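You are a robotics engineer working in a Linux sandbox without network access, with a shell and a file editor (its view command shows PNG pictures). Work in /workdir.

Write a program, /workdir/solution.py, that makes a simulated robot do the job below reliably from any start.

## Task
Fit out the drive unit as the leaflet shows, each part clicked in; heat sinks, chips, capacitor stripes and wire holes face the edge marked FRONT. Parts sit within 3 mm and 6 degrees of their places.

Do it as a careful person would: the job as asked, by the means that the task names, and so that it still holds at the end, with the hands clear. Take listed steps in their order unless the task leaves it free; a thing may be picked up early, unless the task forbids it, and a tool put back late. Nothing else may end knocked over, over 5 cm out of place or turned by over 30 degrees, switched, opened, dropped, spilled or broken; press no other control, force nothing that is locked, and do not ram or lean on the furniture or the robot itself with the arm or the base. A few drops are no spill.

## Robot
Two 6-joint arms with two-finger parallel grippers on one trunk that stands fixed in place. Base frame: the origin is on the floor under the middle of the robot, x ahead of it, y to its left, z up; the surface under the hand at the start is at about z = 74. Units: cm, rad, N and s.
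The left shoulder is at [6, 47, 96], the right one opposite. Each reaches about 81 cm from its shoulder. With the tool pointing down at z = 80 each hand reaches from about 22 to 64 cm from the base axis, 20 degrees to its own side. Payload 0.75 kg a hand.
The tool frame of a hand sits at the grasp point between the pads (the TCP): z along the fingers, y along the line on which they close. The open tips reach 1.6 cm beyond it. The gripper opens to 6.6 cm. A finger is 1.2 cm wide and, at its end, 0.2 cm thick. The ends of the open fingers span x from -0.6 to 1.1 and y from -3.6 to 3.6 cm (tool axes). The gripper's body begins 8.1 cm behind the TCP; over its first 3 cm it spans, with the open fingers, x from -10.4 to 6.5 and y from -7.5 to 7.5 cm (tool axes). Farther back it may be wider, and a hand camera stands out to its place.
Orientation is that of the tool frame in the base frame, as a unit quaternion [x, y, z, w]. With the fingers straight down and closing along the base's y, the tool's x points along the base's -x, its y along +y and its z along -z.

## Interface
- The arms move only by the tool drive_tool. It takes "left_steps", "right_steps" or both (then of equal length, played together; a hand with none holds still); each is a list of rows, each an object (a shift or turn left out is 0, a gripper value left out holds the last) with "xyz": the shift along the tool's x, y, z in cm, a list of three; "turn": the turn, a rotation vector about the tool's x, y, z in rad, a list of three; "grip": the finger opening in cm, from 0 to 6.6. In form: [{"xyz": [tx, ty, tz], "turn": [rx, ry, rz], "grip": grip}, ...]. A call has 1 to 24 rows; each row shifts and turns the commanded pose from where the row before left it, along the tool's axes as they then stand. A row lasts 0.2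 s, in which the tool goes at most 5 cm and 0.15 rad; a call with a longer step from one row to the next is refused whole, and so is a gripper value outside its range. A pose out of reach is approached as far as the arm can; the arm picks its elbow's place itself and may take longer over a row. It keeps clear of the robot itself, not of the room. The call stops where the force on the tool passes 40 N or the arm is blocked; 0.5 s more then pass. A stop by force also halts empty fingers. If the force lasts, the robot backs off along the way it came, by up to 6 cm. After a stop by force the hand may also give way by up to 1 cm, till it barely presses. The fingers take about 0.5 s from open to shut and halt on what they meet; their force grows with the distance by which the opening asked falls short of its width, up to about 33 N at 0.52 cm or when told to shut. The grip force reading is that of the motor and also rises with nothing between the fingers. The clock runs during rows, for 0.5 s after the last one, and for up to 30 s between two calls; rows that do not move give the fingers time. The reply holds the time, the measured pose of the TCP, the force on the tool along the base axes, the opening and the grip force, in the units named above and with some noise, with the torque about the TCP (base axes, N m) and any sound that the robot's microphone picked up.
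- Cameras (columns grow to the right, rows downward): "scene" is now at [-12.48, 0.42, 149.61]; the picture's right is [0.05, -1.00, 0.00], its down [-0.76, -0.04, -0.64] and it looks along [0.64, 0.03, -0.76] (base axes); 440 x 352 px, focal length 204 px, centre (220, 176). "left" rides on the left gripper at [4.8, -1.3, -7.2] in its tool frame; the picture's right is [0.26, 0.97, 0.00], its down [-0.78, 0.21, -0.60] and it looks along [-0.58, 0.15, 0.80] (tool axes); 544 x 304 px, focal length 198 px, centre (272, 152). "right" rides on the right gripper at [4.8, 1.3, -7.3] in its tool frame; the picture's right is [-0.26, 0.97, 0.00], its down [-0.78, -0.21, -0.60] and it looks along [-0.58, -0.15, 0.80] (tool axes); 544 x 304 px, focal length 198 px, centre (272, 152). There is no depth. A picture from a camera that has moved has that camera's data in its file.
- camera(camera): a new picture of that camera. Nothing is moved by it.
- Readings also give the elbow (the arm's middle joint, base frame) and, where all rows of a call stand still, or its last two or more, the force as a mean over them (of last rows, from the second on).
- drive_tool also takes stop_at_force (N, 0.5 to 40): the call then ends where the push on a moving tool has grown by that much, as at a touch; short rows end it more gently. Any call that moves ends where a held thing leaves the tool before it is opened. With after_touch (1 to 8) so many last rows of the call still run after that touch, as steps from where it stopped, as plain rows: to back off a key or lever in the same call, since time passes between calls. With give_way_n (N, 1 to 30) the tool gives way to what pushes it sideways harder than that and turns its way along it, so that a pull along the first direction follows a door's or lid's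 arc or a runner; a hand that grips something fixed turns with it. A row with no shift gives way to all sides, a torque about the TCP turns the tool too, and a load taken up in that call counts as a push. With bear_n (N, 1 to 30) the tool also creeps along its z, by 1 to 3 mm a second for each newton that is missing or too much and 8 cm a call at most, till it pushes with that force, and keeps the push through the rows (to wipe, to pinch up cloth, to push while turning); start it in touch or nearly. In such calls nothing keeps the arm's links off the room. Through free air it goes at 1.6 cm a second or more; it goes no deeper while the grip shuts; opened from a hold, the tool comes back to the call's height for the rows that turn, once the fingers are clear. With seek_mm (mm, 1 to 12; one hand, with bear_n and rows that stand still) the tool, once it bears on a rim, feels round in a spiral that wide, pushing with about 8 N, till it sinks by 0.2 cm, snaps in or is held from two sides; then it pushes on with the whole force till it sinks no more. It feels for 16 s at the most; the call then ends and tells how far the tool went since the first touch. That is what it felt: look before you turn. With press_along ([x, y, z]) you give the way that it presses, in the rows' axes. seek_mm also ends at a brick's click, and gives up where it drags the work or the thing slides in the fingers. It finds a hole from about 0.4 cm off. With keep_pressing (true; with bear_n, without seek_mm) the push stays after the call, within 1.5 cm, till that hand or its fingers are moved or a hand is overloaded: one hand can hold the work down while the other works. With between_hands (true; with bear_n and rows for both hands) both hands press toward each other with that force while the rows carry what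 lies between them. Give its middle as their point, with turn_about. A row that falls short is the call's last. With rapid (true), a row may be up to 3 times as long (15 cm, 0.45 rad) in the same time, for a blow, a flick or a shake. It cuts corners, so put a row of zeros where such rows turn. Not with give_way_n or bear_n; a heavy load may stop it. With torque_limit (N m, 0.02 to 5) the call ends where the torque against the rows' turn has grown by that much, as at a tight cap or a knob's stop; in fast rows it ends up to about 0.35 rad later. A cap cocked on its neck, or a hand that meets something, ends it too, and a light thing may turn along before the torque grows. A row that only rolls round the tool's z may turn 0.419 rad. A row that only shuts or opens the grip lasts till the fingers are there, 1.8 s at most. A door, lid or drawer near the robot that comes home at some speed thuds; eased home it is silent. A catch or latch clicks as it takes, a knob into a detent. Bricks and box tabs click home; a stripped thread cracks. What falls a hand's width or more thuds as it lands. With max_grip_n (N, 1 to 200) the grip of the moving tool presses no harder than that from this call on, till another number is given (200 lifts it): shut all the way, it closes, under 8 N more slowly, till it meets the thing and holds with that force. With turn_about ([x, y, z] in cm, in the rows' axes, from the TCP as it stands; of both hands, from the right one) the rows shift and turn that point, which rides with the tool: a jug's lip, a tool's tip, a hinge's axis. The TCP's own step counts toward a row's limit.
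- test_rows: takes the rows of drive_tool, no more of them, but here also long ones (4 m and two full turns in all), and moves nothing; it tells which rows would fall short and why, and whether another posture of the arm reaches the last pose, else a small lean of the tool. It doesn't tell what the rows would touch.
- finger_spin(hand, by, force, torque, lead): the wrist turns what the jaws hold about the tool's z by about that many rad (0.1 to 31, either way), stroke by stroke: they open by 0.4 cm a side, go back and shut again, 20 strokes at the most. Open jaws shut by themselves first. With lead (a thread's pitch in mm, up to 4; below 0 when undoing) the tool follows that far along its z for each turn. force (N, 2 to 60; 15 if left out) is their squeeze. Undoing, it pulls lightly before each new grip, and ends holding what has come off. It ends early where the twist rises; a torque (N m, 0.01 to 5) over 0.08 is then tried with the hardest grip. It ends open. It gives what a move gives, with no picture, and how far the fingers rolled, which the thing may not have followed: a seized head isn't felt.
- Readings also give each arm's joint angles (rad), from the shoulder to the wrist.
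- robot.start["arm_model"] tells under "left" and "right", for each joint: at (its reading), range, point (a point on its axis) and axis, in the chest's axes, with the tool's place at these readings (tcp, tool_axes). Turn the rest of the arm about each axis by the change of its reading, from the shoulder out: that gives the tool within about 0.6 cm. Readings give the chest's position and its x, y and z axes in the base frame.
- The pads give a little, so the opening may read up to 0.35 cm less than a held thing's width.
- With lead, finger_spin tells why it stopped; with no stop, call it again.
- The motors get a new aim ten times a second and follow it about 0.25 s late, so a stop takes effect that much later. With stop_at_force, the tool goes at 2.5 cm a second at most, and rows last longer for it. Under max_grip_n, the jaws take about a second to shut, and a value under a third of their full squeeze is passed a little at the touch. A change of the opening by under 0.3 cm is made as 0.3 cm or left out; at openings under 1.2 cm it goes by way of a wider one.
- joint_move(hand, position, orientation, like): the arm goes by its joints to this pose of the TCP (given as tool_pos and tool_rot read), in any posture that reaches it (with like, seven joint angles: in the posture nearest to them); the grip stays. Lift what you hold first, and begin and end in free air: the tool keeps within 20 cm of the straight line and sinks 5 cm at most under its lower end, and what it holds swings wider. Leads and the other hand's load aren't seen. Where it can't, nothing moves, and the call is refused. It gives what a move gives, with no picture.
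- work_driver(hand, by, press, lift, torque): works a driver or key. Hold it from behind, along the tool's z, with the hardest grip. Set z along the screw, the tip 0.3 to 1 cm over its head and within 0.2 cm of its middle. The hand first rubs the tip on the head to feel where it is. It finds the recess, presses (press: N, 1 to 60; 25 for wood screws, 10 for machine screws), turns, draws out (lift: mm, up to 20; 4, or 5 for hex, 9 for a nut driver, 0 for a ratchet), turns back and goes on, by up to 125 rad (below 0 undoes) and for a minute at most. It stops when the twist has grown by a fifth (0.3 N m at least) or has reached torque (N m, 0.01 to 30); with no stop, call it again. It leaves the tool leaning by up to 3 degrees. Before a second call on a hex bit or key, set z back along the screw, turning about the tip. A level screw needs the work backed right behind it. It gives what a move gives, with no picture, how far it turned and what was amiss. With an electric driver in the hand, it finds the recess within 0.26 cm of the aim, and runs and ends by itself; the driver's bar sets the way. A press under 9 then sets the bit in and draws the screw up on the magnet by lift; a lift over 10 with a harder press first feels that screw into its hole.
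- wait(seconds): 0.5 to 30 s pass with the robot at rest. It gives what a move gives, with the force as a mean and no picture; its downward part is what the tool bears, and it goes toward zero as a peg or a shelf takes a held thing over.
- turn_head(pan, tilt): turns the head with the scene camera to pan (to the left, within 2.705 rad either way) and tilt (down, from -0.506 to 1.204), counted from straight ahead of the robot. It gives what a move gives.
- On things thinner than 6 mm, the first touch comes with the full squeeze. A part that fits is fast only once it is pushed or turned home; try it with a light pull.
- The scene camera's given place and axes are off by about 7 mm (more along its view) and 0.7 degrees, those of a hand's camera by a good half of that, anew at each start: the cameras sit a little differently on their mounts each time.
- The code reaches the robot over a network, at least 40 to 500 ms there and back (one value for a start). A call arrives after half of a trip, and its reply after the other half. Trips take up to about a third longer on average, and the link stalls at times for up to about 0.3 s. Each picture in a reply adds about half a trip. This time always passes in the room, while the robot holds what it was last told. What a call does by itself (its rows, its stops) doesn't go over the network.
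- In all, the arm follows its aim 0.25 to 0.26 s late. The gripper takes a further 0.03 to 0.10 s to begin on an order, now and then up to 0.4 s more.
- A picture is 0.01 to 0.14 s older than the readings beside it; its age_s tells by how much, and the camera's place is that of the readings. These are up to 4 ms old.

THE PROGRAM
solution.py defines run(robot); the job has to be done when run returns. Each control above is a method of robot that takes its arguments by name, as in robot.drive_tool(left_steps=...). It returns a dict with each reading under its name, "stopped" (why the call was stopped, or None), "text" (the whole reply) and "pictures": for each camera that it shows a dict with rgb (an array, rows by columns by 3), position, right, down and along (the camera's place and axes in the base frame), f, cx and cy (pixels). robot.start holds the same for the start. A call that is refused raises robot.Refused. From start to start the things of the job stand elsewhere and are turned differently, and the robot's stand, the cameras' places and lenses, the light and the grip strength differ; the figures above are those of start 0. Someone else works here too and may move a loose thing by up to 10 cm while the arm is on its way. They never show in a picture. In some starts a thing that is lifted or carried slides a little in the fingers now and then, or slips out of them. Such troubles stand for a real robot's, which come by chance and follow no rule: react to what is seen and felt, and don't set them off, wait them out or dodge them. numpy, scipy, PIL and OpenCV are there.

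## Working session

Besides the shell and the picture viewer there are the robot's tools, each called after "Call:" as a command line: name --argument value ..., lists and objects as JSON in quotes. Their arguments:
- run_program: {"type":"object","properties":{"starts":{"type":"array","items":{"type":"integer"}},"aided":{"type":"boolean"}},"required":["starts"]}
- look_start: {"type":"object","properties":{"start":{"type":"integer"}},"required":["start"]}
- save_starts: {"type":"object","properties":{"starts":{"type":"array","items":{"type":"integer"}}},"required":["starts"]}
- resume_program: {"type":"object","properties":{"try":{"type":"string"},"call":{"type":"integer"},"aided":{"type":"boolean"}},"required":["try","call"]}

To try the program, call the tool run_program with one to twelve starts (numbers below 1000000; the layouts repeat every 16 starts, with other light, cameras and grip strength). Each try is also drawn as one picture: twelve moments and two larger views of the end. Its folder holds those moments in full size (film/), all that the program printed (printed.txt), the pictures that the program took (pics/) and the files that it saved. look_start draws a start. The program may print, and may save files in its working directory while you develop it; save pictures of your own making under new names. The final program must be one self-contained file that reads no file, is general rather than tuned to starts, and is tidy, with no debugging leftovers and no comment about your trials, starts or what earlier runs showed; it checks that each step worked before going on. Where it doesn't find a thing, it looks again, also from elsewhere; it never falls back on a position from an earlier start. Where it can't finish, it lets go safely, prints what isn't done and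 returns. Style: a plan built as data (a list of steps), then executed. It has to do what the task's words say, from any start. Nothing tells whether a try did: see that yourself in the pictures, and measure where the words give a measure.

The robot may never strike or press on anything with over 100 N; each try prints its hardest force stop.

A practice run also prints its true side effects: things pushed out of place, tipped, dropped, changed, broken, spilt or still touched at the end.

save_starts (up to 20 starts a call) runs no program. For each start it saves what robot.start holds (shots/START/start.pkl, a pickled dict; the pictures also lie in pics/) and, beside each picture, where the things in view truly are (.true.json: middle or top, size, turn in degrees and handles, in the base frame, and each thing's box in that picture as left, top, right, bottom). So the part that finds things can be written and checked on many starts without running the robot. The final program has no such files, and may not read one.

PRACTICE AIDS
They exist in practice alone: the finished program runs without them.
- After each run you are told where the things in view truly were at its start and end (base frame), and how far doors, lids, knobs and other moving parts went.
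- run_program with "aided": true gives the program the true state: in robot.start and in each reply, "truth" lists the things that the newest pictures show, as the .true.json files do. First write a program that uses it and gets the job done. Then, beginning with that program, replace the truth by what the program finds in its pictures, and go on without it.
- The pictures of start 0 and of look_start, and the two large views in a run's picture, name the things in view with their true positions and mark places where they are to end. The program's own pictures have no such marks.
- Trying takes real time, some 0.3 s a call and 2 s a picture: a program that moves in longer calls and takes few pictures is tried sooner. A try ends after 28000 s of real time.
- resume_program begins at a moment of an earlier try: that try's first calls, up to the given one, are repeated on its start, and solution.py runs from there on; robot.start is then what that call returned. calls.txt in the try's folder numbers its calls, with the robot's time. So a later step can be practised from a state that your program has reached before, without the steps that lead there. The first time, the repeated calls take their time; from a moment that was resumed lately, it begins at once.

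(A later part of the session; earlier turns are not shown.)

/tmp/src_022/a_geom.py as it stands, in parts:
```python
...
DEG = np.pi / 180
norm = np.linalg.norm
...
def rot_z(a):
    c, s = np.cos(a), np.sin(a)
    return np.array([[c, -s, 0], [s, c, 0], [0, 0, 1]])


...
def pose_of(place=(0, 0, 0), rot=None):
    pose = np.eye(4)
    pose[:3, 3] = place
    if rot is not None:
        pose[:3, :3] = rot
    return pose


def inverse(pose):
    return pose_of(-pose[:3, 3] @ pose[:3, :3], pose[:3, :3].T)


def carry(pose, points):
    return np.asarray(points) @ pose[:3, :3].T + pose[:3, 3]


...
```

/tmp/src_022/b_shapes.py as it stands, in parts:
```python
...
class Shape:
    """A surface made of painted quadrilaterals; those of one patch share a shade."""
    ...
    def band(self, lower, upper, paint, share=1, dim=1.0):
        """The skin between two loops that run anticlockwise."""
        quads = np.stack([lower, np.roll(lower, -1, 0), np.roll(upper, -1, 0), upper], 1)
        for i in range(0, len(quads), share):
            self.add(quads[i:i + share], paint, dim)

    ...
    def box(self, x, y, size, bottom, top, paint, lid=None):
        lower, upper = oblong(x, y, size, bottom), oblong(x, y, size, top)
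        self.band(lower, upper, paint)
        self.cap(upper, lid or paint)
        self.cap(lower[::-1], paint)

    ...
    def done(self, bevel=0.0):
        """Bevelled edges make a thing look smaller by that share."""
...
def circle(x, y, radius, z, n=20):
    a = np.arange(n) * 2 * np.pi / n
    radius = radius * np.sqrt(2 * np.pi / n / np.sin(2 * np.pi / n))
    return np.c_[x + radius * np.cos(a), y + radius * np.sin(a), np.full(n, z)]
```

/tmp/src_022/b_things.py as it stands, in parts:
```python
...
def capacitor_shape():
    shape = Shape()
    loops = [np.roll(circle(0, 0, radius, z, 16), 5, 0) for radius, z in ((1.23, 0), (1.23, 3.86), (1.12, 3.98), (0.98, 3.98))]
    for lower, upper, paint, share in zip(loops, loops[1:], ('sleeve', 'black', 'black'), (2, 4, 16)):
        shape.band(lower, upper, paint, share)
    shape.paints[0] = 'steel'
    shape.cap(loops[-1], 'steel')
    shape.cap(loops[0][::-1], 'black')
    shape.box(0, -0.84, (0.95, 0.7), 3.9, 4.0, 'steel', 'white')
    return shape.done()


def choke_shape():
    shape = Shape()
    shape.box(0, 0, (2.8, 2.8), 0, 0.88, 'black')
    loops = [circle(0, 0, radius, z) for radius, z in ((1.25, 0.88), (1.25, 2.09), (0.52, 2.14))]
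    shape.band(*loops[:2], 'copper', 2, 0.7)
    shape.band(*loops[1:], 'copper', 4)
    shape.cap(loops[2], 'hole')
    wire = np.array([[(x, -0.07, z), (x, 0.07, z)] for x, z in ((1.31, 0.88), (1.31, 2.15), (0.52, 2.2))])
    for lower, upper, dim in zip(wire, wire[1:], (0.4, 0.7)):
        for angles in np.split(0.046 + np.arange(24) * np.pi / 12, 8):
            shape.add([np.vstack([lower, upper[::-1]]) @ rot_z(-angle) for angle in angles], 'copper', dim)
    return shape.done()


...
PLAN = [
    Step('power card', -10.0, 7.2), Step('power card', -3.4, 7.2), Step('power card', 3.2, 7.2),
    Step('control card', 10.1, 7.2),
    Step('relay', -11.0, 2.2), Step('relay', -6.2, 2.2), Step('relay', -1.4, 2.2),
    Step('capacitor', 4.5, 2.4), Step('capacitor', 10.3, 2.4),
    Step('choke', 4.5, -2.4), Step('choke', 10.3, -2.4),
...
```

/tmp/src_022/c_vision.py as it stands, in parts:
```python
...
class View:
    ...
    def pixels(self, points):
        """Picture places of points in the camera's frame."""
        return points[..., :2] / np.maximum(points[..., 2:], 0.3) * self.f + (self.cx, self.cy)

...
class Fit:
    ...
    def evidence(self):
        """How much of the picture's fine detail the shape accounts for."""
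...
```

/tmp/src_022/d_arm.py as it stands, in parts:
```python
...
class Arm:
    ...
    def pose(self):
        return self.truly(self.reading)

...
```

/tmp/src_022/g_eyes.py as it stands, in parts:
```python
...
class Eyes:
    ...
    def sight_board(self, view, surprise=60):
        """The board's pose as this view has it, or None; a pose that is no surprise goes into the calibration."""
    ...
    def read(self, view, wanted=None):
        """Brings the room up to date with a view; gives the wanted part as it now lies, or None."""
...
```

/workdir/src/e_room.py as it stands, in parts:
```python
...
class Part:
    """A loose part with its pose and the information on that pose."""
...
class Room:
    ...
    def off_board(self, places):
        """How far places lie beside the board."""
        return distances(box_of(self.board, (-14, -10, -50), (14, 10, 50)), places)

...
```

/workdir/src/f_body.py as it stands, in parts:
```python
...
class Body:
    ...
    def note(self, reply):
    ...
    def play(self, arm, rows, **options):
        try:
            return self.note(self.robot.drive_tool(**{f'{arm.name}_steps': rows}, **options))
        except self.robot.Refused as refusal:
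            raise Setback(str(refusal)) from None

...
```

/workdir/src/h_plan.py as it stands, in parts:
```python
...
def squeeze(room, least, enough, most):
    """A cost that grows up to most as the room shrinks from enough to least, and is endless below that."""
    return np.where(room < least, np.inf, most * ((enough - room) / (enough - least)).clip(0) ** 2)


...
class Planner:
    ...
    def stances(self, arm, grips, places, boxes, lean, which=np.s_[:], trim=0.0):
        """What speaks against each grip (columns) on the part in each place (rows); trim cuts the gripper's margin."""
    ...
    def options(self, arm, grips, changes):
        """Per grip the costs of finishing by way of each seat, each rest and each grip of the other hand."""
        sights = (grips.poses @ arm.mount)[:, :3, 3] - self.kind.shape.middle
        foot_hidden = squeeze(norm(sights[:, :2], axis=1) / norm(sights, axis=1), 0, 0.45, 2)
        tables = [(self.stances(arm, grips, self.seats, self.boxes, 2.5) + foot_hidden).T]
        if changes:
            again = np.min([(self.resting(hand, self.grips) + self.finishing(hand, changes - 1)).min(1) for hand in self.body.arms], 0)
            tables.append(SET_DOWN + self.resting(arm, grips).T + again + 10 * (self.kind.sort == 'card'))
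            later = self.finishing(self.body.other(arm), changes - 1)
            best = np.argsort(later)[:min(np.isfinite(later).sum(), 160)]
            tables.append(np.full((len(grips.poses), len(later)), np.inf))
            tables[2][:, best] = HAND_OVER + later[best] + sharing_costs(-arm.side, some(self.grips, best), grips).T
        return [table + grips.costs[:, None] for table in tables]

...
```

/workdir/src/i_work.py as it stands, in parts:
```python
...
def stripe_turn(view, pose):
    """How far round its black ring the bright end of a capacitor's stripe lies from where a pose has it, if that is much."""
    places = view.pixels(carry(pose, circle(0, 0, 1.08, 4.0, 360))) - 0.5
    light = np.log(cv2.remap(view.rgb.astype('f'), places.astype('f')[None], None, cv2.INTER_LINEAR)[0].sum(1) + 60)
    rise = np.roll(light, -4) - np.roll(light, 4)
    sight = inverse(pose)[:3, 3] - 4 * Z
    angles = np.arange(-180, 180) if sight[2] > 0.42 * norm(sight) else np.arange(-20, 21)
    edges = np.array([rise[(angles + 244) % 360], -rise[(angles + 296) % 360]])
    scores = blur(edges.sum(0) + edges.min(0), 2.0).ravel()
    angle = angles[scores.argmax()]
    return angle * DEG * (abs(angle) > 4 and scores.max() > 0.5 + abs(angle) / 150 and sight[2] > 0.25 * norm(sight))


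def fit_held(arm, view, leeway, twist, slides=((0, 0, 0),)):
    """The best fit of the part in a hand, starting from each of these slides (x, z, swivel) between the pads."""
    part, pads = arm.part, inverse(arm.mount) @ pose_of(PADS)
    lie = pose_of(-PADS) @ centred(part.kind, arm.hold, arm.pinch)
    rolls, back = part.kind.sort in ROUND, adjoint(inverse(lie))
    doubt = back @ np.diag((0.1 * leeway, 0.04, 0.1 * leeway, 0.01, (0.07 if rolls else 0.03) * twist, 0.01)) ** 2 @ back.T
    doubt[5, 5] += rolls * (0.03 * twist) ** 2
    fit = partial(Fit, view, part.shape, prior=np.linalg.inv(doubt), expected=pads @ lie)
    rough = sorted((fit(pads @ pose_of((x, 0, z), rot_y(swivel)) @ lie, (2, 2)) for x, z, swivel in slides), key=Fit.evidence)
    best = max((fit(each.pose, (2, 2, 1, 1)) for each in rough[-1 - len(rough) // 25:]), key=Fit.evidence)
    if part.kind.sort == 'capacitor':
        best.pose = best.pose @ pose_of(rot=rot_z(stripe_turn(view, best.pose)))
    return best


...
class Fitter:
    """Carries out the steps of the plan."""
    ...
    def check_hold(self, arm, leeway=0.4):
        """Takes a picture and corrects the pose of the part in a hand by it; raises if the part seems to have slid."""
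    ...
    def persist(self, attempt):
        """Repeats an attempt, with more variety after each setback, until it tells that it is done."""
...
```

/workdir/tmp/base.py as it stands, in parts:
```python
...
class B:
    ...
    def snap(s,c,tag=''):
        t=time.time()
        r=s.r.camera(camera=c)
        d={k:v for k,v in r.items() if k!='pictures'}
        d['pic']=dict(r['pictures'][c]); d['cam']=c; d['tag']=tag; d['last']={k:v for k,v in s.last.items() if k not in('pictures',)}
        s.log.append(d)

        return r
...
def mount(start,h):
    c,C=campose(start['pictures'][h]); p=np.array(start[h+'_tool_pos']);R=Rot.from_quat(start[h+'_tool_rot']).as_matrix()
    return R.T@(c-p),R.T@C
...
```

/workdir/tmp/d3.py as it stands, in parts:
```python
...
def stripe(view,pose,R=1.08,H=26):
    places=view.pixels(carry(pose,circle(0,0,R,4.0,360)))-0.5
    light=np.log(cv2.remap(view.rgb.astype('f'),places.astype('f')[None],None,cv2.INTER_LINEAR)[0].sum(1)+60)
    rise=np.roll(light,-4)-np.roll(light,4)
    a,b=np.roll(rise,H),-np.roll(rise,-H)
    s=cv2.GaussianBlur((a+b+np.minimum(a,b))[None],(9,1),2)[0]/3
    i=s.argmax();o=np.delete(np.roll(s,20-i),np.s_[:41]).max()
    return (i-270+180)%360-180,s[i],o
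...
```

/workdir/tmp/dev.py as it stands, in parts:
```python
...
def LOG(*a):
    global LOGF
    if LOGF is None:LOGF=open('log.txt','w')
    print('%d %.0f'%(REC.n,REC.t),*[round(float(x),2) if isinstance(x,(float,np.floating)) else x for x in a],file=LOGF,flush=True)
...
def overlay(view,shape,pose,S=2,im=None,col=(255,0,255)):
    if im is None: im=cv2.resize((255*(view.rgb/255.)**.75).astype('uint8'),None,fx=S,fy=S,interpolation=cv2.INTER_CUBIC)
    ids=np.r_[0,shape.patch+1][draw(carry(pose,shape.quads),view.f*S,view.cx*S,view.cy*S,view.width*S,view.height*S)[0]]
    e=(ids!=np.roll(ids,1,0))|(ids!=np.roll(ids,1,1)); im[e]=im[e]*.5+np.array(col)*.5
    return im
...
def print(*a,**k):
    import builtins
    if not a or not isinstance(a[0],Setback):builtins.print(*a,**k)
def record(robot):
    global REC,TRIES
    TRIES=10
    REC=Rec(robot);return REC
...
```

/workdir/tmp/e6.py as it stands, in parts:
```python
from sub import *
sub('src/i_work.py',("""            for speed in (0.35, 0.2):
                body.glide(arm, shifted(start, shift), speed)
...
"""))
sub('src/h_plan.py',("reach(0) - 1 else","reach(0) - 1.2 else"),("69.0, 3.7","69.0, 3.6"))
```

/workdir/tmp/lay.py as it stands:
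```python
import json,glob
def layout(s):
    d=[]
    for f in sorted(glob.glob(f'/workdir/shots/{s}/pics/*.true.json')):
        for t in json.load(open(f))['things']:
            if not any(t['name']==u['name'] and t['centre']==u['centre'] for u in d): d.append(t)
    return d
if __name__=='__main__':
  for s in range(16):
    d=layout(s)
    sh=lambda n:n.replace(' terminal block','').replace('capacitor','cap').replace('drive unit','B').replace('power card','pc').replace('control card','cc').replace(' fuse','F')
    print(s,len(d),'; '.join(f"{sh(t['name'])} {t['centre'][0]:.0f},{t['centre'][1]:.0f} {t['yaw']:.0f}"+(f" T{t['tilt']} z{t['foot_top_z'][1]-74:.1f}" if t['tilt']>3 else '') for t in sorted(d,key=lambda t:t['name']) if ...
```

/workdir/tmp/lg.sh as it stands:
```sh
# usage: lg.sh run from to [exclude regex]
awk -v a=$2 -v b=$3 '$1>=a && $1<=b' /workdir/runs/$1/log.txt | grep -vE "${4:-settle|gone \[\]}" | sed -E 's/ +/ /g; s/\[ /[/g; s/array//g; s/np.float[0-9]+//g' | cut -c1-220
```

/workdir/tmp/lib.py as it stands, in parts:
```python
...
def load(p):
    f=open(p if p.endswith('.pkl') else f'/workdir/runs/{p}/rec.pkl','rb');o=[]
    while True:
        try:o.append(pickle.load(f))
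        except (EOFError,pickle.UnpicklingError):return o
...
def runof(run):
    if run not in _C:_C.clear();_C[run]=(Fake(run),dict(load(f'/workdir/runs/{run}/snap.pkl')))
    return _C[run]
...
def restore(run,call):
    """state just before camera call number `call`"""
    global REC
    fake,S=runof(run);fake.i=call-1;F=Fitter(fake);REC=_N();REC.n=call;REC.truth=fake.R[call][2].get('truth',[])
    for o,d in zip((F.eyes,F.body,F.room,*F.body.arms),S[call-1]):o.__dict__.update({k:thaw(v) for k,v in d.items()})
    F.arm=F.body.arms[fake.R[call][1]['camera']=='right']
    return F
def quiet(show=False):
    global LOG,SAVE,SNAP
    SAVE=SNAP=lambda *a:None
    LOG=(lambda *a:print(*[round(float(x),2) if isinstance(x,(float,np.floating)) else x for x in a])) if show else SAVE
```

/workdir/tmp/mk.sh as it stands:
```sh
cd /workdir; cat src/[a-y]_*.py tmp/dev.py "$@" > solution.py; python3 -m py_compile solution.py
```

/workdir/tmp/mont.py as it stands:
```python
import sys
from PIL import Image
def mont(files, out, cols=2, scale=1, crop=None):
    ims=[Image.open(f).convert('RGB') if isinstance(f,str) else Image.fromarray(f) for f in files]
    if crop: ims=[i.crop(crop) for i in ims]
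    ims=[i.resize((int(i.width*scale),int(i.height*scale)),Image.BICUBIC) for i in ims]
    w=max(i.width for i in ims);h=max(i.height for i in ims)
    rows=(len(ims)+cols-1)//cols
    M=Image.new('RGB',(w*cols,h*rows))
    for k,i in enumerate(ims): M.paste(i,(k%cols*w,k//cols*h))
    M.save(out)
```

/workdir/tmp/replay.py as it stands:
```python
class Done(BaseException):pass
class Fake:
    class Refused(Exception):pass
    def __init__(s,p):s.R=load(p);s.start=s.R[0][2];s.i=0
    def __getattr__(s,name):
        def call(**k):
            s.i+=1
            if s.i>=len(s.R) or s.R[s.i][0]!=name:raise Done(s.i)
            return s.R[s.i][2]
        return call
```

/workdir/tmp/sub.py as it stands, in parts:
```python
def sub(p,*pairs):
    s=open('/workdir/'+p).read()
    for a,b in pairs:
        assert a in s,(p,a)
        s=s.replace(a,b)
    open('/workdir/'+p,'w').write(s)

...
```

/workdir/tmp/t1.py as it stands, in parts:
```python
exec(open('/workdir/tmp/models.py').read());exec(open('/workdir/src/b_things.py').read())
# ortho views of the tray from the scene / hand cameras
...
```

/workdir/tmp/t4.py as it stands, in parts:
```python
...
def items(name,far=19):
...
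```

View /workdir/tmp/a.png

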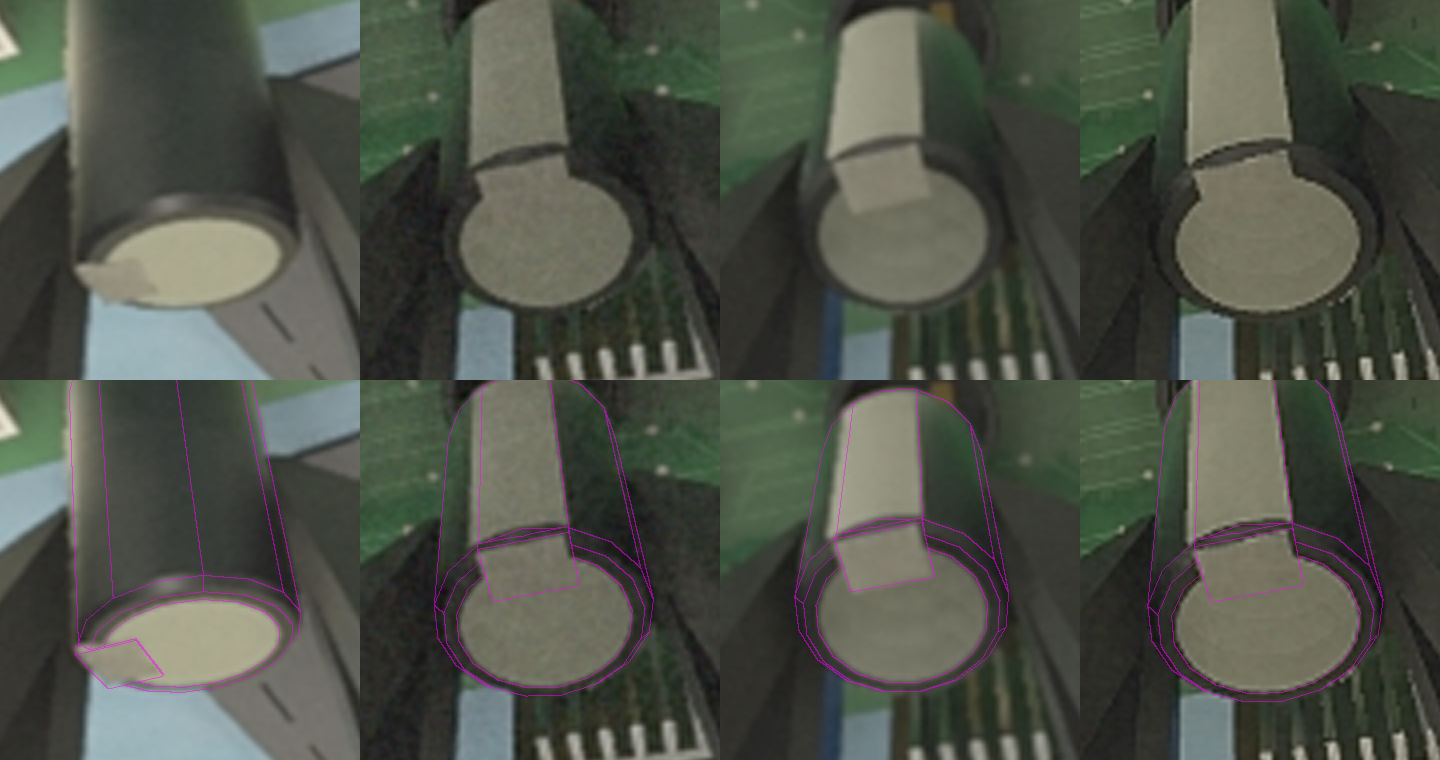

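```bash
cd /workdir && cat src/b_shapes.py | sed -n 8,76p; cat > tmp/g2.py <<'E'
exec(open('/workdir/tmp/lib.py').read())
quiet()
D=[]
for p in sorted(glob.glob('/workdir/runs/02[12]_*')):
    run=os.path.basename(p);fake,S=runof(run);cnt=0
    for k in sorted(S):
        held=[a['part'] for a in S[k][3:] if a['part'][0]=='Part']
        if not held or held[0][1]['name'][1]!='capacitor':continue
        F=restore(run,k+1);a=F.arm
        if not a.part or F.room.off_board(a.pose[:3,3])>0 or a.pose[2,3]>88 or cnt>5:continue
        T=fake.R[k+1][2]['truth'];c=[t for t in T if t['name']=='capacitor' and norm(np.array(t['centre'])-a.pose[:3,3])<5];b=[t for t in T if t['name']=='drive unit']
        if not c or not b or c[0]['tilt']>8:continue
        before=a.hold
        try:v=F.check_hold(a);B=F.eyes.sight_board(v)
        except Setback:continue
        if B is None:continue
        v.fit=None;v.im=None;cnt+=1
        D.append((run,k+1,a,v,B,c[0]['yaw']-b[0]['yaw'],before))
pickle.dump(D,open('/workdir/tmp/caps.pkl','wb'));print(len(D))
E
time python3 tmp/g2.py
```

```text
class Shape:
    """A surface made of painted quadrilaterals; those of one patch share a shade."""

    def __init__(self):
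        self.quads, self.patch, self.paints, self.dims = [], [], [], []

    def add(self, quads, paint, dim=1.0):
        self.quads += list(quads)
        self.patch += [len(self.paints)] * len(quads)
        self.paints.append(paint)
        self.dims.append(dim)

    def band(self, lower, upper, paint, share=1, dim=1.0):
        """The skin between two loops that run anticlockwise."""
        quads = np.stack([lower, np.roll(lower, -1, 0), np.roll(upper, -1, 0), upper], 1)
        for i in range(0, len(quads), share):
            self.add(quads[i:i + share], paint, dim)

    def cap(self, loop, paint, dim=1.0):
        last = len(loop) - 1
        self.add([loop[[i, i + 1, last - i - 1, last - i]] for i in range(len(loop) // 2 - 1)], paint, dim)

    def box(self, x, y, size, bottom, top, paint, lid=None):
        lower, upper = oblong(x, y, size, bottom), oblong(x, y, size, top)
        self.band(lower, upper, paint)
        self.cap(upper, lid or paint)
        self.cap(lower[::-1], paint)

    def well(self, outer, inner, top, paint, share=1):
        """A wall on the loop outer, round a floor whose edge is the loop inner."""
        rims = [loop * (1, 1, 0) + top * Z for loop in (outer, inner)]
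        self.band(outer, rims[0], paint, share)
        self.band(rims[0], rims[1], paint, len(outer))
        self.band(rims[1], inner, paint, share, 0.85)
        self.cap(inner, paint, 0.85)

    def join(self, other, pose):
        self.quads += list(carry(pose, other.quads))
        self.patch += list(other.patch + len(self.paints))
        self.paints += other.paints
        self.dims += other.dims

    def done(self, bevel=0.0):
        """Bevelled edges make a thing look smaller by that share."""
        q = np.array(self.quads, float)
        q -= bevel * (q - (q.min((0, 1)) + q.max((0, 1))) / 2)
        self.quads, self.patch = q, np.array(self.patch)
        normals = np.zeros((len(self.paints), 3))
        np.add.at(normals, self.patch, np.cross(q[:, 2] - q[:, 0], q[:, 3] - q[:, 1]))
        self.normals = normals / (norm(normals, axis=1, keepdims=True) + 1e-9)
        self.colours = np.array([PAINT[p] for p in self.paints]) * np.array(self.dims)[:, None]
        self.low, self.high = q.min((0, 1)), q.max((0, 1))
        self.middle = (self.low + self.high) / 2
        self.corners = np.array(list(itertools.product(*zip(self.low, self.high))))
        return self


def oblong(x, y, size, z):
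    return np.array([[-.5, -.5, 0], [.5, -.5, 0], [.5, .5, 0], [-.5, .5, 0]]) * (*size, 0) + (x, y, z)


def circle(x, y, radius, z, n=20):
    a = np.arange(n) * 2 * np.pi / n
    radius = radius * np.sqrt(2 * np.pi / n / np.sin(2 * np.pi / n))
    return np.c_[x + radius * np.cos(a), y + radius * np.sin(a), np.full(n, z)]


102
real	0m30.211s
user	0m28.588s
sys	0m1.498s
```

```bash
cd /workdir && cat > tmp/g3.py <<'E'
exec(open('/workdir/tmp/lib.py').read())
quiet()
D=pickle.load(open('/workdir/tmp/caps.pkl','rb'))
def cap(wide=0,tabw=.95,taby=-.84,tabl=.7,out=0,tabz=4.0):
    shape = Shape()
    loops = np.array([np.roll(circle(0, 0, radius, z, 16), 5, 0) for radius, z in ((1.23, 0), (1.23, 3.86), (1.12, 3.98), (0.98, 3.98))])
    loops[:,0]=loops[:,0]@rot_z(wide*DEG);loops[:,2]=loops[:,2]@rot_z(-wide*DEG)
    loops[:2,:3,:2]*=1+out
    for lower, upper, paint, share in zip(loops, loops[1:], ('sleeve', 'black', 'black'), (2, 4, 16)):
        shape.band(lower, upper, paint, share)
    shape.paints[0] = 'steel'
    shape.cap(loops[-1], 'steel')
    shape.cap(loops[0][::-1], 'black')
    shape.box(0, taby, (tabw, tabl), 3.9, tabz, 'steel', 'white')
    return shape.done()
def ev(twist=2,show=False,**k):
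    sh=cap(**k);E=[];V=[]
    for run,n,a,v,B,yaw,before in D:
        a.part.shape=sh;keep=a.hold
        for _ in range(2):
            f=fit_held(a,v,1,twist);a.hold=a.mount@f.pose
        P=inverse(B)@a.pose@a.hold;a.hold=keep
        e=(np.arctan2(P[1,0],P[0,0])/DEG-yaw+180)%360-180;E.append(e);V.append(f.evidence())
        c=inverse(f.pose)[:3,3]
        if show and abs(e)>2:print(run,n,round(e,1),'azimuth',round(np.arctan2(c[0],-c[1])/DEG))
    E=np.array(E);print(k,'rms %.2f max %.1f mean %.2f ev %.0f'%(np.sqrt((E**2).mean()),abs(E).max(),E.mean(),np.mean(V)),flush=True)
for k in eval(sys.argv[1]):ev(**k)
E
(python3 tmp/g3.py '[{},dict(wide=2),dict(wide=3),dict(wide=4)]' > tmp/o1.txt & python3 tmp/g3.py '[dict(wide=3,tabw=1.0),dict(wide=3,tabw=.9),dict(wide=3,out=.015),dict(wide=3,taby=-.87)]' > tmp/o2.txt; wait); cat tmp/o1.txt tmp/o2.txt
```

```text
{} rms 2.30 max 15.6 mean 0.30 ev 1724
{'wide': 2} rms 2.19 max 15.0 mean 0.63 ev 1773
{'wide': 3} rms 2.31 max 14.8 mean 0.75 ev 1786
{'wide': 4} rms 2.55 max 15.0 mean 0.68 ev 1777
{'wide': 3, 'tabw': 1.0} rms 2.40 max 14.8 mean 0.53 ev 1765
{'wide': 3, 'tabw': 0.9} rms 2.39 max 14.9 mean 0.78 ev 1766
{'wide': 3, 'out': 0.015} rms 2.29 max 15.3 mean 0.71 ev 1813
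{'wide': 3, 'taby': -0.87} rms 2.36 max 14.8 mean 0.83 ev 1768
```

```bash
cd /workdir && sed -i "s/'rms %.2f max %.1f mean %.2f ev %.0f'%(/'med %.2f rms %.2f max %.1f mean %.2f ev %.0f'%(np.median(abs(E)),/" tmp/g3.py; (python3 tmp/g3.py '[dict(wide=2.5,out=.015),dict(wide=2.5,out=.03),dict(wide=2.5,out=.02,taby=-.81),dict(wide=2.5,out=.02,tabz=4.03)]' > tmp/o1.txt & python3 tmp/g3.py '[dict(wide=2.5,out=.02,show=True),dict(wide=2.5,out=.02,taby=-.86,tabl=.64),dict(wide=1.5,out=.02),dict(wide=2.5,out=.02,twist=.5)]' > tmp/o2.txt; wait); cat tmp/o1.txt tmp/o2.txt
```

```text
{'wide': 2.5, 'out': 0.015} med 0.64 rms 2.18 max 15.1 mean 0.62 ev 1812
{'wide': 2.5, 'out': 0.03} med 0.71 rms 2.11 max 13.7 mean 0.45 ev 1837
{'wide': 2.5, 'out': 0.02, 'taby': -0.81} med 0.66 rms 2.16 max 14.9 mean 0.53 ev 1814
{'wide': 2.5, 'out': 0.02, 'tabz': 4.03} med 0.83 rms 2.45 max 17.4 mean 0.59 ev 1805
021_start48 419 -4.9 azimuth -94
021_start49 346 2.6 azimuth -73
021_start59 307 2.5 azimuth -67
021_start60 423 -2.1 azimuth -105
022_start64 415 3.1 azimuth -103
022_start64 417 10.2 azimuth -111
022_start65 378 3.2 azimuth -69
022_start66 438 2.5 azimuth 78
022_start67 292 2.2 azimuth -43
022_start71 351 2.9 azimuth -80
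022_start75 351 15.6 azimuth -114
022_start75 395 2.7 azimuth -164
022_start75 397 2.1 azimuth -164
{'wide': 2.5, 'out': 0.02} med 0.68 rms 2.21 max 15.6 mean 0.54 ev 1822
{'wide': 2.5, 'out': 0.02, 'taby': -0.86, 'tabl': 0.64} med 0.68 rms 2.25 max 15.5 mean 0.55 ev 1806
{'wide': 1.5, 'out': 0.02} med 0.76 rms 2.16 max 15.3 mean 0.35 ev 1804
{'wide': 2.5, 'out': 0.02} med 0.65 rms 1.98 max 15.8 mean 0.58 ev 1822
```

```bash
cd /workdir && cat > tmp/g4.py <<'E'
import sys;A=sys.argv[1:];sys.argv[1:]=['[]']
exec(open('/workdir/tmp/g3.py').read())
ims=[];sh=cap(**eval(A[0]))
for run,n,a,v,B,yaw,before in D:
    if (run[-2:],n) not in (('75',351),('64',417),('48',419),('65',378)):continue
    a.part.shape=sh;P=inverse(B)@a.pose@before;print(run,'before',np.arctan2(P[1,0],P[0,0])/DEG-yaw)
    P=inverse(B)@a.pose@a.hold;e=np.arctan2(P[1,0],P[0,0])/DEG-yaw;print('after',e)
    P=fit_held(a,v,1,2).pose;u,w=v.pixels(carry(P,(0,0,3))).astype(int)
    for im in (overlay(v,a.part.shape,pose_of((0,0,-50)),S=4),overlay(v,a.part.shape,P,S=4)):
        ims.append(im[4*w-190:4*w+190,4*u-180:4*u+180])
cv2.imwrite('/workdir/tmp/a.png',np.vstack([np.hstack(ims[::2]),np.hstack(ims[1::2])])[...,::-1])
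E
python3 tmp/g4.py 'dict(wide=2.5,out=.03)'; cat src/c_vision.py | sed -n '/^class Fit/,$p'
```

```text
021_start48 before -1.2757076932478697
after -0.18138131475801855
022_start64 before 0.8516393192871377
after 2.612559476386707
022_start65 before 0.43344573246357343
after 1.6556236373508368
022_start75 before 0.002837659420468931
after 13.285534281526376
class Fit:
    """The pose of a shape in a camera's frame, the information on it and how well the picture agrees (0 to 1)."""

    def __init__(self, view, shape, pose, scales, prior, expected=None):
        self.pose, self.info, self.match, self.sketch = pose, np.zeros((6, 6)), 0.0, None
        expected = pose if expected is None else expected
        for scale in scales:
            window = view.window(carry(self.pose, shape.corners), scale)
            if min(window[2:] - window[:2]) < 8:
                return
            self.sketch = Sketch(view, shape, self.pose, scale, window, 6.0 if scale == 1 else 20.0)
            self.improve(self.sketch, prior, expected)

    def improve(self, sketch, prior, expected):
        v, u, points, slopes = sketch.slopes(self.pose)
        if len(u) < 12:
            self.match = 0.0
            return
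        seen, wanted, flat = detail(sketch.seen), sketch.model[v, u], slopes.reshape(-1, 6)
        plot = np.zeros(sketch.free.shape, 'f')
        plot[v, u] = 1
        density = cv2.blur(plot, (5, 5))[v, u]
        for _ in range(5):
            p = carry(self.pose, points)
            places = p[:, :2] / p[:, 2:] * sketch.f + (sketch.cx - 0.5, sketch.cy - 0.5)
            found = cv2.remap(seen, places.astype('f')[None], None, cv2.INTER_LINEAR)[0]
            miss = found - wanted
            plot[v, u] = np.einsum('ij,ij->i', miss, miss)
            weight = 0.15 / (12 + cv2.blur(plot, (5, 5))[v, u] / density)
            weighted = flat * np.repeat(weight, 3)[:, None]
            self.info = (weighted.T @ flat).astype(float)
            pull = prior @ step_between(self.pose, expected) - weighted.T @ miss.ravel()
            self.pose = stepped(self.pose, np.linalg.solve(self.info + prior, pull))
        even = 1 / (150 + blur(cv2.transform(sketch.model ** 2, np.ones((1, 3))), 2.0)[v, u, None])
        self.match = float((even * found * wanted).sum() / np.sqrt((even * found ** 2).sum() * (even * wanted ** 2).sum() + 1e-9))

    def evidence(self):
        """How much of the picture's fine detail the shape accounts for."""
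        if self.sketch is None:
            return 0.0
        seen = detail(self.sketch.seen)
        plain, rest = (np.log(40 + (d * d).sum(2)) for d in (seen, seen - self.sketch.model))
        return float(((plain - rest) * (grow(self.sketch.inside, 3) > 0) * (1 - grow(1 - self.sketch.free, 2))).sum())


def slide(view, shape, pose, scale, reach, rolls=(0,)):
    """Turns a pose about the camera to where the shape, slid by up to reach pixels, agrees best."""
    best = (-np.inf, pose)
    pad = int(reach / scale) + 1
    for roll in rolls:
        middle = carry(pose, (shape.low + shape.high) / 2)
        rolled = pose_of(rot=rot_of(middle / norm(middle) * roll)) @ pose
        window = view.window(carry(rolled, shape.corners), scale, pad + 3)
        if min(window[2:] - window[:2]) < 8:
            continue
        sketch = Sketch(view, shape, rolled, scale, window, np.inf)
        free = 1 - grow(1 - sketch.free, 1)
        v, u = np.nonzero(sketch.inside * free)
        if len(u) < 5:
            continue
        seen, drawn = (d * (free / np.sqrt(blur((d * d).sum(2), 2.0) + 100))[..., None]
                       for d in (detail(sketch.seen), detail(sketch.drawn)))
        drawn *= grow(sketch.inside, 2)[..., None]
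        scores = cv2.matchTemplate(np.pad(seen, ((pad, pad), (pad, pad), (0, 0))), drawn, cv2.TM_CCORR)
        scores /= (drawn ** 2).sum() + 1e-6
        _, score, _, at = cv2.minMaxLoc(scores)
        if score > best[0]:
            a = np.array([u.mean() + 0.5 - sketch.cx, v.mean() + 0.5 - sketch.cy, sketch.f])
            b = a + (at[0] - pad, at[1] - pad, 0)
            best = (score, pose_of(rot=rot_of(np.cross(a, b) / norm(a) / norm(b))) @ rolled)
    return best
```

View /workdir/tmp/a.png

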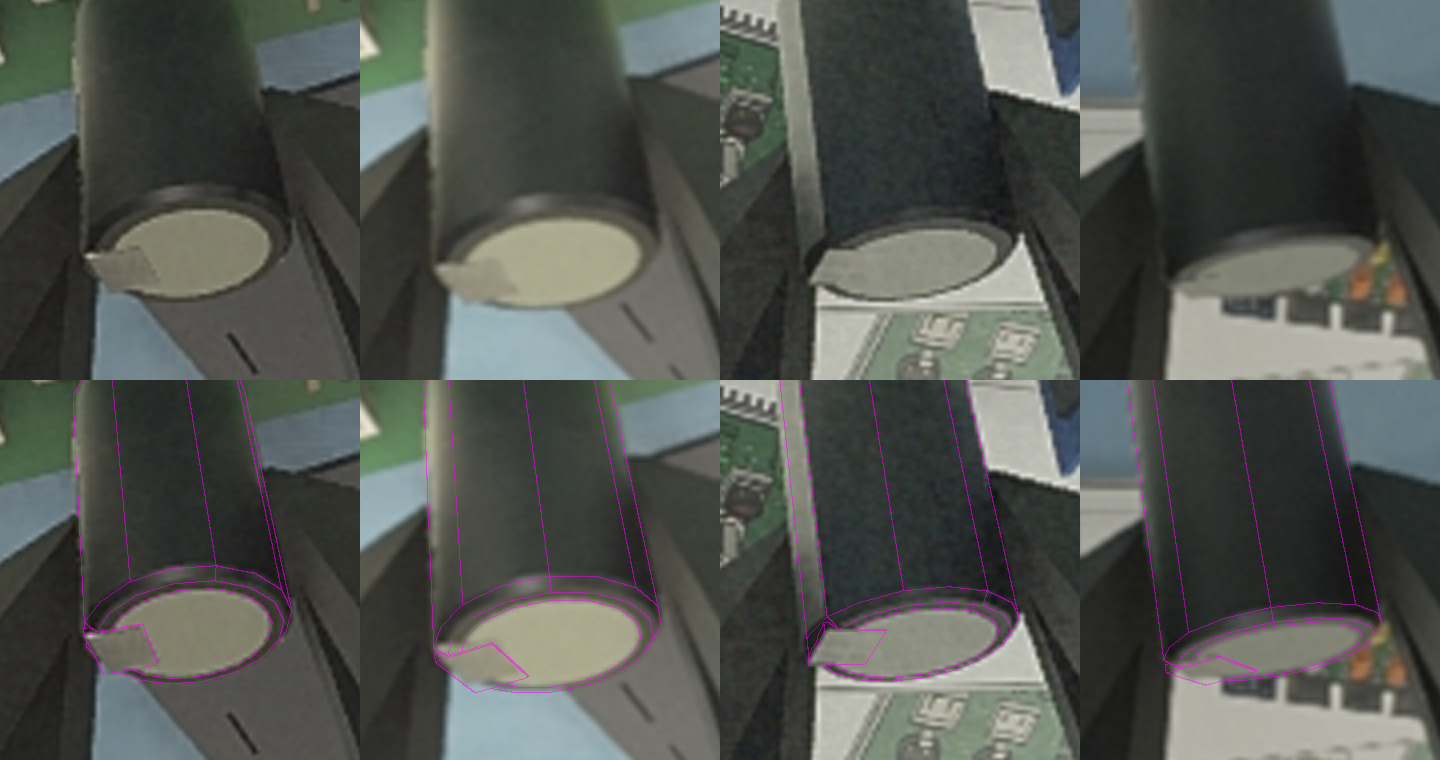

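```bash
cd /workdir && cat > tmp/e7.py <<'E'
from sub import *
sub('src/b_things.py',("""    loops = [np.roll(circle(0, 0, radius, z, 16), 5, 0) for radius, z in ((1.23, 0), (1.23, 3.86), (1.12, 3.98), (0.98, 3.98))]
""","""    rings = (1.23, 0), (1.23, 3.86), (1.12, 3.98), (0.98, 3.98)
    loops = np.array([np.roll(circle(0, 0, radius, z, 16), 5, 0) for radius, z in rings])
    # The first two faces are the stripe.
    loops[:, 0], loops[:, 2] = loops[:, 0] @ rot_z(2.3 * DEG), loops[:, 2] @ rot_z(-2.3 * DEG)
    loops[:2, :3, :2] *= 1.028
"""),
("def choke_shape():",'''def stripe_hidden(cameras):
    """How poorly, from 0 to 1, cameras at these places in a capacitor's frame see which way round it is."""
    facing = -cameras[..., 1] / norm(cameras[..., :2], axis=-1)
    steep = (cameras[..., 2] - 4) / norm(cameras - 4 * Z, axis=-1)
    return np.clip(2.5 * np.minimum(0.7 - facing, 0.75 - steep), 0, 1)


def choke_shape():'''))
sub('src/i_work.py',("and sight[2] > 0.25 * norm(sight))","and sight[2] > 0.36 * norm(sight))"),
("""    doubt[5, 5] += rolls * (0.03 * twist) ** 2
""","""    hidden = (part.kind.sort == 'capacitor') * stripe_hidden(inverse(pads @ lie)[:3, 3])
    doubt[5, 5] += rolls * (0.03 * twist / (1 + 3 * hidden)) ** 2
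"""))
sub('src/h_plan.py',("""        foot_hidden = squeeze(norm(sights[:, :2], axis=1) / norm(sights, axis=1), 0, 0.45, 2)
        tables = [(self.stances(arm, grips, self.seats, self.boxes, 2.5) + foot_hidden).T]
""","""        foot_hidden = squeeze(norm(sights[:, :2], axis=1) / norm(sights, axis=1), 0, 0.45, 2)
        turn_hidden = 3 * (self.kind.sort == 'capacitor') * stripe_hidden(sights + self.kind.shape.middle)
        tables = [(self.stances(arm, grips, self.seats, self.boxes, 2.5) + foot_hidden + turn_hidden).T]
"""))
E
PYTHONPATH=tmp python3 tmp/e7.py; python3 tmp/g3.py '[dict(wide=2.3,out=.028,twist=.5,show=True)]'
```

```text
021_start48 419 -3.5 azimuth -96
022_start64 417 4.9 azimuth -106
022_start65 378 2.5 azimuth -69
022_start75 351 14.4 azimuth -112
022_start75 395 2.4 azimuth -164
{'wide': 2.3, 'out': 0.028} med 0.51 rms 1.76 max 14.4 mean 0.44 ev 1833
```

```bash
cd /workdir && sh tmp/lg.sh 021_start63 266 300 'settle|blob|gone|tray|press' | cut -c1-160; grep -n "pop" runs/021_start63/log.txt | cut -c1-200; sed -n '283,288p' runs/021_start63/calls.txt | cut -c1-150
```

```text
268 402 SEEN control card False [0.25 0.09 0.76 0.24 -0.76 0.28] lean 4.86 [('true', ([0.4, -0.4, 0.4]), -1.0, 8)]
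268 402 HIGHER 0.0 -3.2
281 417 << ['heard: snap']
283 418 SEEN control card True [-0.23 0.04 0.27 1.16 -0.81 0.68] lean 4.9 [('true', ([0.1, -0.5, 0. ]), 0.0, 1)]
285 422 STEP Step(part='relay', x=-11.0, y=2.2) cpu 28.28
285 422 plan 0 0.16 pick 0.08 skew 0.0 left close[1. 0. 0.] along[0. 0. -1.] tip[0. 0. 2.]
288 428 wanted ('relay', 0.88, 4.3, ([-0.03, 0.2 , 0.16, 0.03, 0.04, -0.6 ]), 1)
288 428 cost 0.08 0.08 sunk -0.16
291 434 shut 1.69 1.8 [0.05 -0.02 0.03 0.08 -0.25 0.14]
294 437 hold firm 0.85 779 loose 0.85 775 [0. -0.01 -0.01 0.02 0.03 -0.06]
294 437 move 0 0.08 0
297 446 hold firm 0.77 764 loose 0.78 790 [-0. 0. 0.04 -0.55 -0.3 -0.15]
297 446 board 0.68 5.22 [-0.12 -0.22 0.01 -0.22 0.28 -0.21]
299 448 hold firm 0.74 535 loose 0.73 510 [-0. -0. 0.01 -0.32 -0.12 0.07]
299 448 board 0.78 1.94 [-0.09 -0.03 0. -0.14 0.2 -0.17]
300 450 over [0.04 -0.12 2.04 -0.17 0.09 0.16]
290:241 365    << ['heard: pop']
283 418.4 s camera
284 419.9 s drive_tool
285 422.0 s drive_tool
286 425.5 s drive_tool
287 428.1 s drive_tool
288 428.3 s camera
```

```bash
cd /workdir && cat > tmp/x_resume.py <<'E'
def load(p):
    f=open(p,'rb');o=[]
    while True:
        try:o.append(pickle.load(f))
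        except (EOFError,pickle.UnpicklingError):return o
def thaw(t):
    if t[0]=='Part':
        d={k:thaw(v) for k,v in t[1].items()};p=Part(d['name'],d['pose'],d['info']);p.__dict__.update(d)
        for r in t[2]:
            q=p
            if r:q=Part(*r[:3]);q.score=r[3]
            p.rivals.append(q)
        return p
    if t[0] in('Box','Step'):return globals()[t[0]](*t[1])
    if t[0] in('list','tuple'):return (list if t[0]=='list' else tuple)(thaw(x) for x in t[1])
    return t[1]
def revive(robot,run,call):
    F=Fitter(robot);S=dict(load(f'/workdir/runs/{run}/snap.pkl'))
    for o,d in zip((F.eyes,F.body,F.room,*F.body.arms),S[call-1]):o.__dict__.update({k:thaw(v) for k,v in d.items()})
    F.body.note(robot.start)
    r=F.body.play(F.body.arms[0],[dict(xyz=[0,0,-0.25])]*4+[dict(xyz=[0,0,0.25])]*4,stop_at_force=0.5);LOG(r['stopped'])
    F.clicked=list(F.room.filled)
    return F
E
cat > tmp/x_pop.py <<'E'
def run(robot):
    robot=record(robot);f=revive(robot,'021_start63',288)
    f.body.pops=[carry(f.room.board,(7.5,7.2,8))]
    f.persist(f.check_pops)
    for _ in range(1):
        step = next((step for step in PLAN if step not in f.room.filled), None);LOG('STEP',step)
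        f.persist(partial(f.advance,step))
    LOG('END')
E
sh tmp/mk.sh tmp/x_resume.py tmp/x_pop.py
```

```text
(no output)
```

Call:
resume_program --try "021_start63" --call 285 --aided true

```text
start 63: the program crashed; ended at 437 s after 11 calls; force stops 0; side effects: none; picture: runs/024_start63/film.png
truly, at the start (base frame, cm): drive unit middle [39.0, -5.0, 76.0], turned -90.0 degrees; power card middle [47.5, 32.0, 77.0], turned -90.0 degrees; power card middle [47.5, 25.0, 77.0], turned -90.0 degrees; power card middle [47.5, 18.0, 77.0], turned -90.0 degrees; control card middle [42.0, 22.0, 77.0], turned -90.0 degrees; relay middle [53.9, 11.1, 75.8], turned -36.0 degrees; relay middle [45.4, 45.5, 75.8], turned -34.0 degrees; relay middle [27.5, 12.3, 75.8], turned -136.0 degrees; capacitor middle [53.8, -21.7, 76.0], turned 103.0 degrees; capacitor middle [29.7, -34.7, 76.0], turned -83.0 degrees; choke middle [41.2, -49.5, 75.2], turned -139.0 degrees; choke middle [55.9, -30.9, 75.2], turned -18.0 degrees; blue fuse middle [55.0, 6.0, 74.4], turned 94.0 degrees; red fuse middle [47.2, 38.2, 74.7], turned 71.0 degrees; yellow fuse middle [25.7, 0.6, 74.4], turned -142.0 degrees; five-way terminal block middle [56.1, -13.8, 75.3], turned -62.0 degrees
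truly, at the end (base frame, cm): drive unit middle [38.8, -4.9, 76.0], turned -90.0 degrees; power card middle [45.4, 5.0, 79.3], turned -90.0 degrees; power card middle [44.7, -7.4, 79.8], turned -93.0 degrees; power card middle [45.3, -1.6, 79.3], turned -90.0 degrees; control card middle [45.5, -15.1, 79.2], turned -90.0 degrees; relay middle [53.9, 11.1, 75.8], turned -36.0 degrees; relay middle [45.4, 45.5, 75.8], turned -34.0 degrees; relay middle [27.5, 12.3, 75.8], turned -136.0 degrees; capacitor middle [53.8, -21.7, 76.0], turned 103.0 degrees; capacitor middle [29.7, -34.7, 76.0], turned -83.0 degrees; choke middle [41.2, -49.5, 75.2], turned -139.0 degrees; choke middle [55.9, -30.9, 75.2], turned -18.0 degrees; blue fuse middle [55.0, 6.0, 74.4], turned 94.0 degrees; red fuse middle [47.2, 38.2, 74.7], turned 71.0 degrees; yellow fuse middle [25.7, 0.6, 74.4], turned -142.0 degrees; five-way terminal block middle [56.1, -13.8, 75.3], turned -62.0 degrees
Traceback (most recent call last):
  File "solution.py", line 2491, in run
    f.persist(partial(f.advance,step))
    ~~~~~~~~~^^^^^^^^^^^^^^^^^^^^^^^^^
  File "solution.py", line 2357, in persist
    if attempt(0.4 * setbacks):
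       ~~~~~~~^^^^^^^^^^^^^^^^
  File "solution.py", line 2327, in advance
    self.eyes.search(step.part)
    ~~~~~~~~~~~~~~~~^^^^^^^^^^^
  File "solution.py", line 1701, in search
    for place in self.places({name} if name else set(KINDS), bool(name)) if self.lost or not found() else ():
                 ^^^^^^^^^^^^^^^^^^^^^^^^^^^^^^^^^^^^^^^^^^^^^^^^^^^^^^^^^^^^^^^^^^^^^^^^^^^^^^^^^^^^^^^^^^^
  File "solution.py", line 1680, in places
    yield from hinted(34, 3)
  File "solution.py", line 1672, in hinted
    hints = [hint for hint in self.hints if hint[0] < within and not self.known(hint[1].place)
                                                                                ^^^^^^^^^^^^^
AttributeError: 'tuple' object has no attribute 'place'
```

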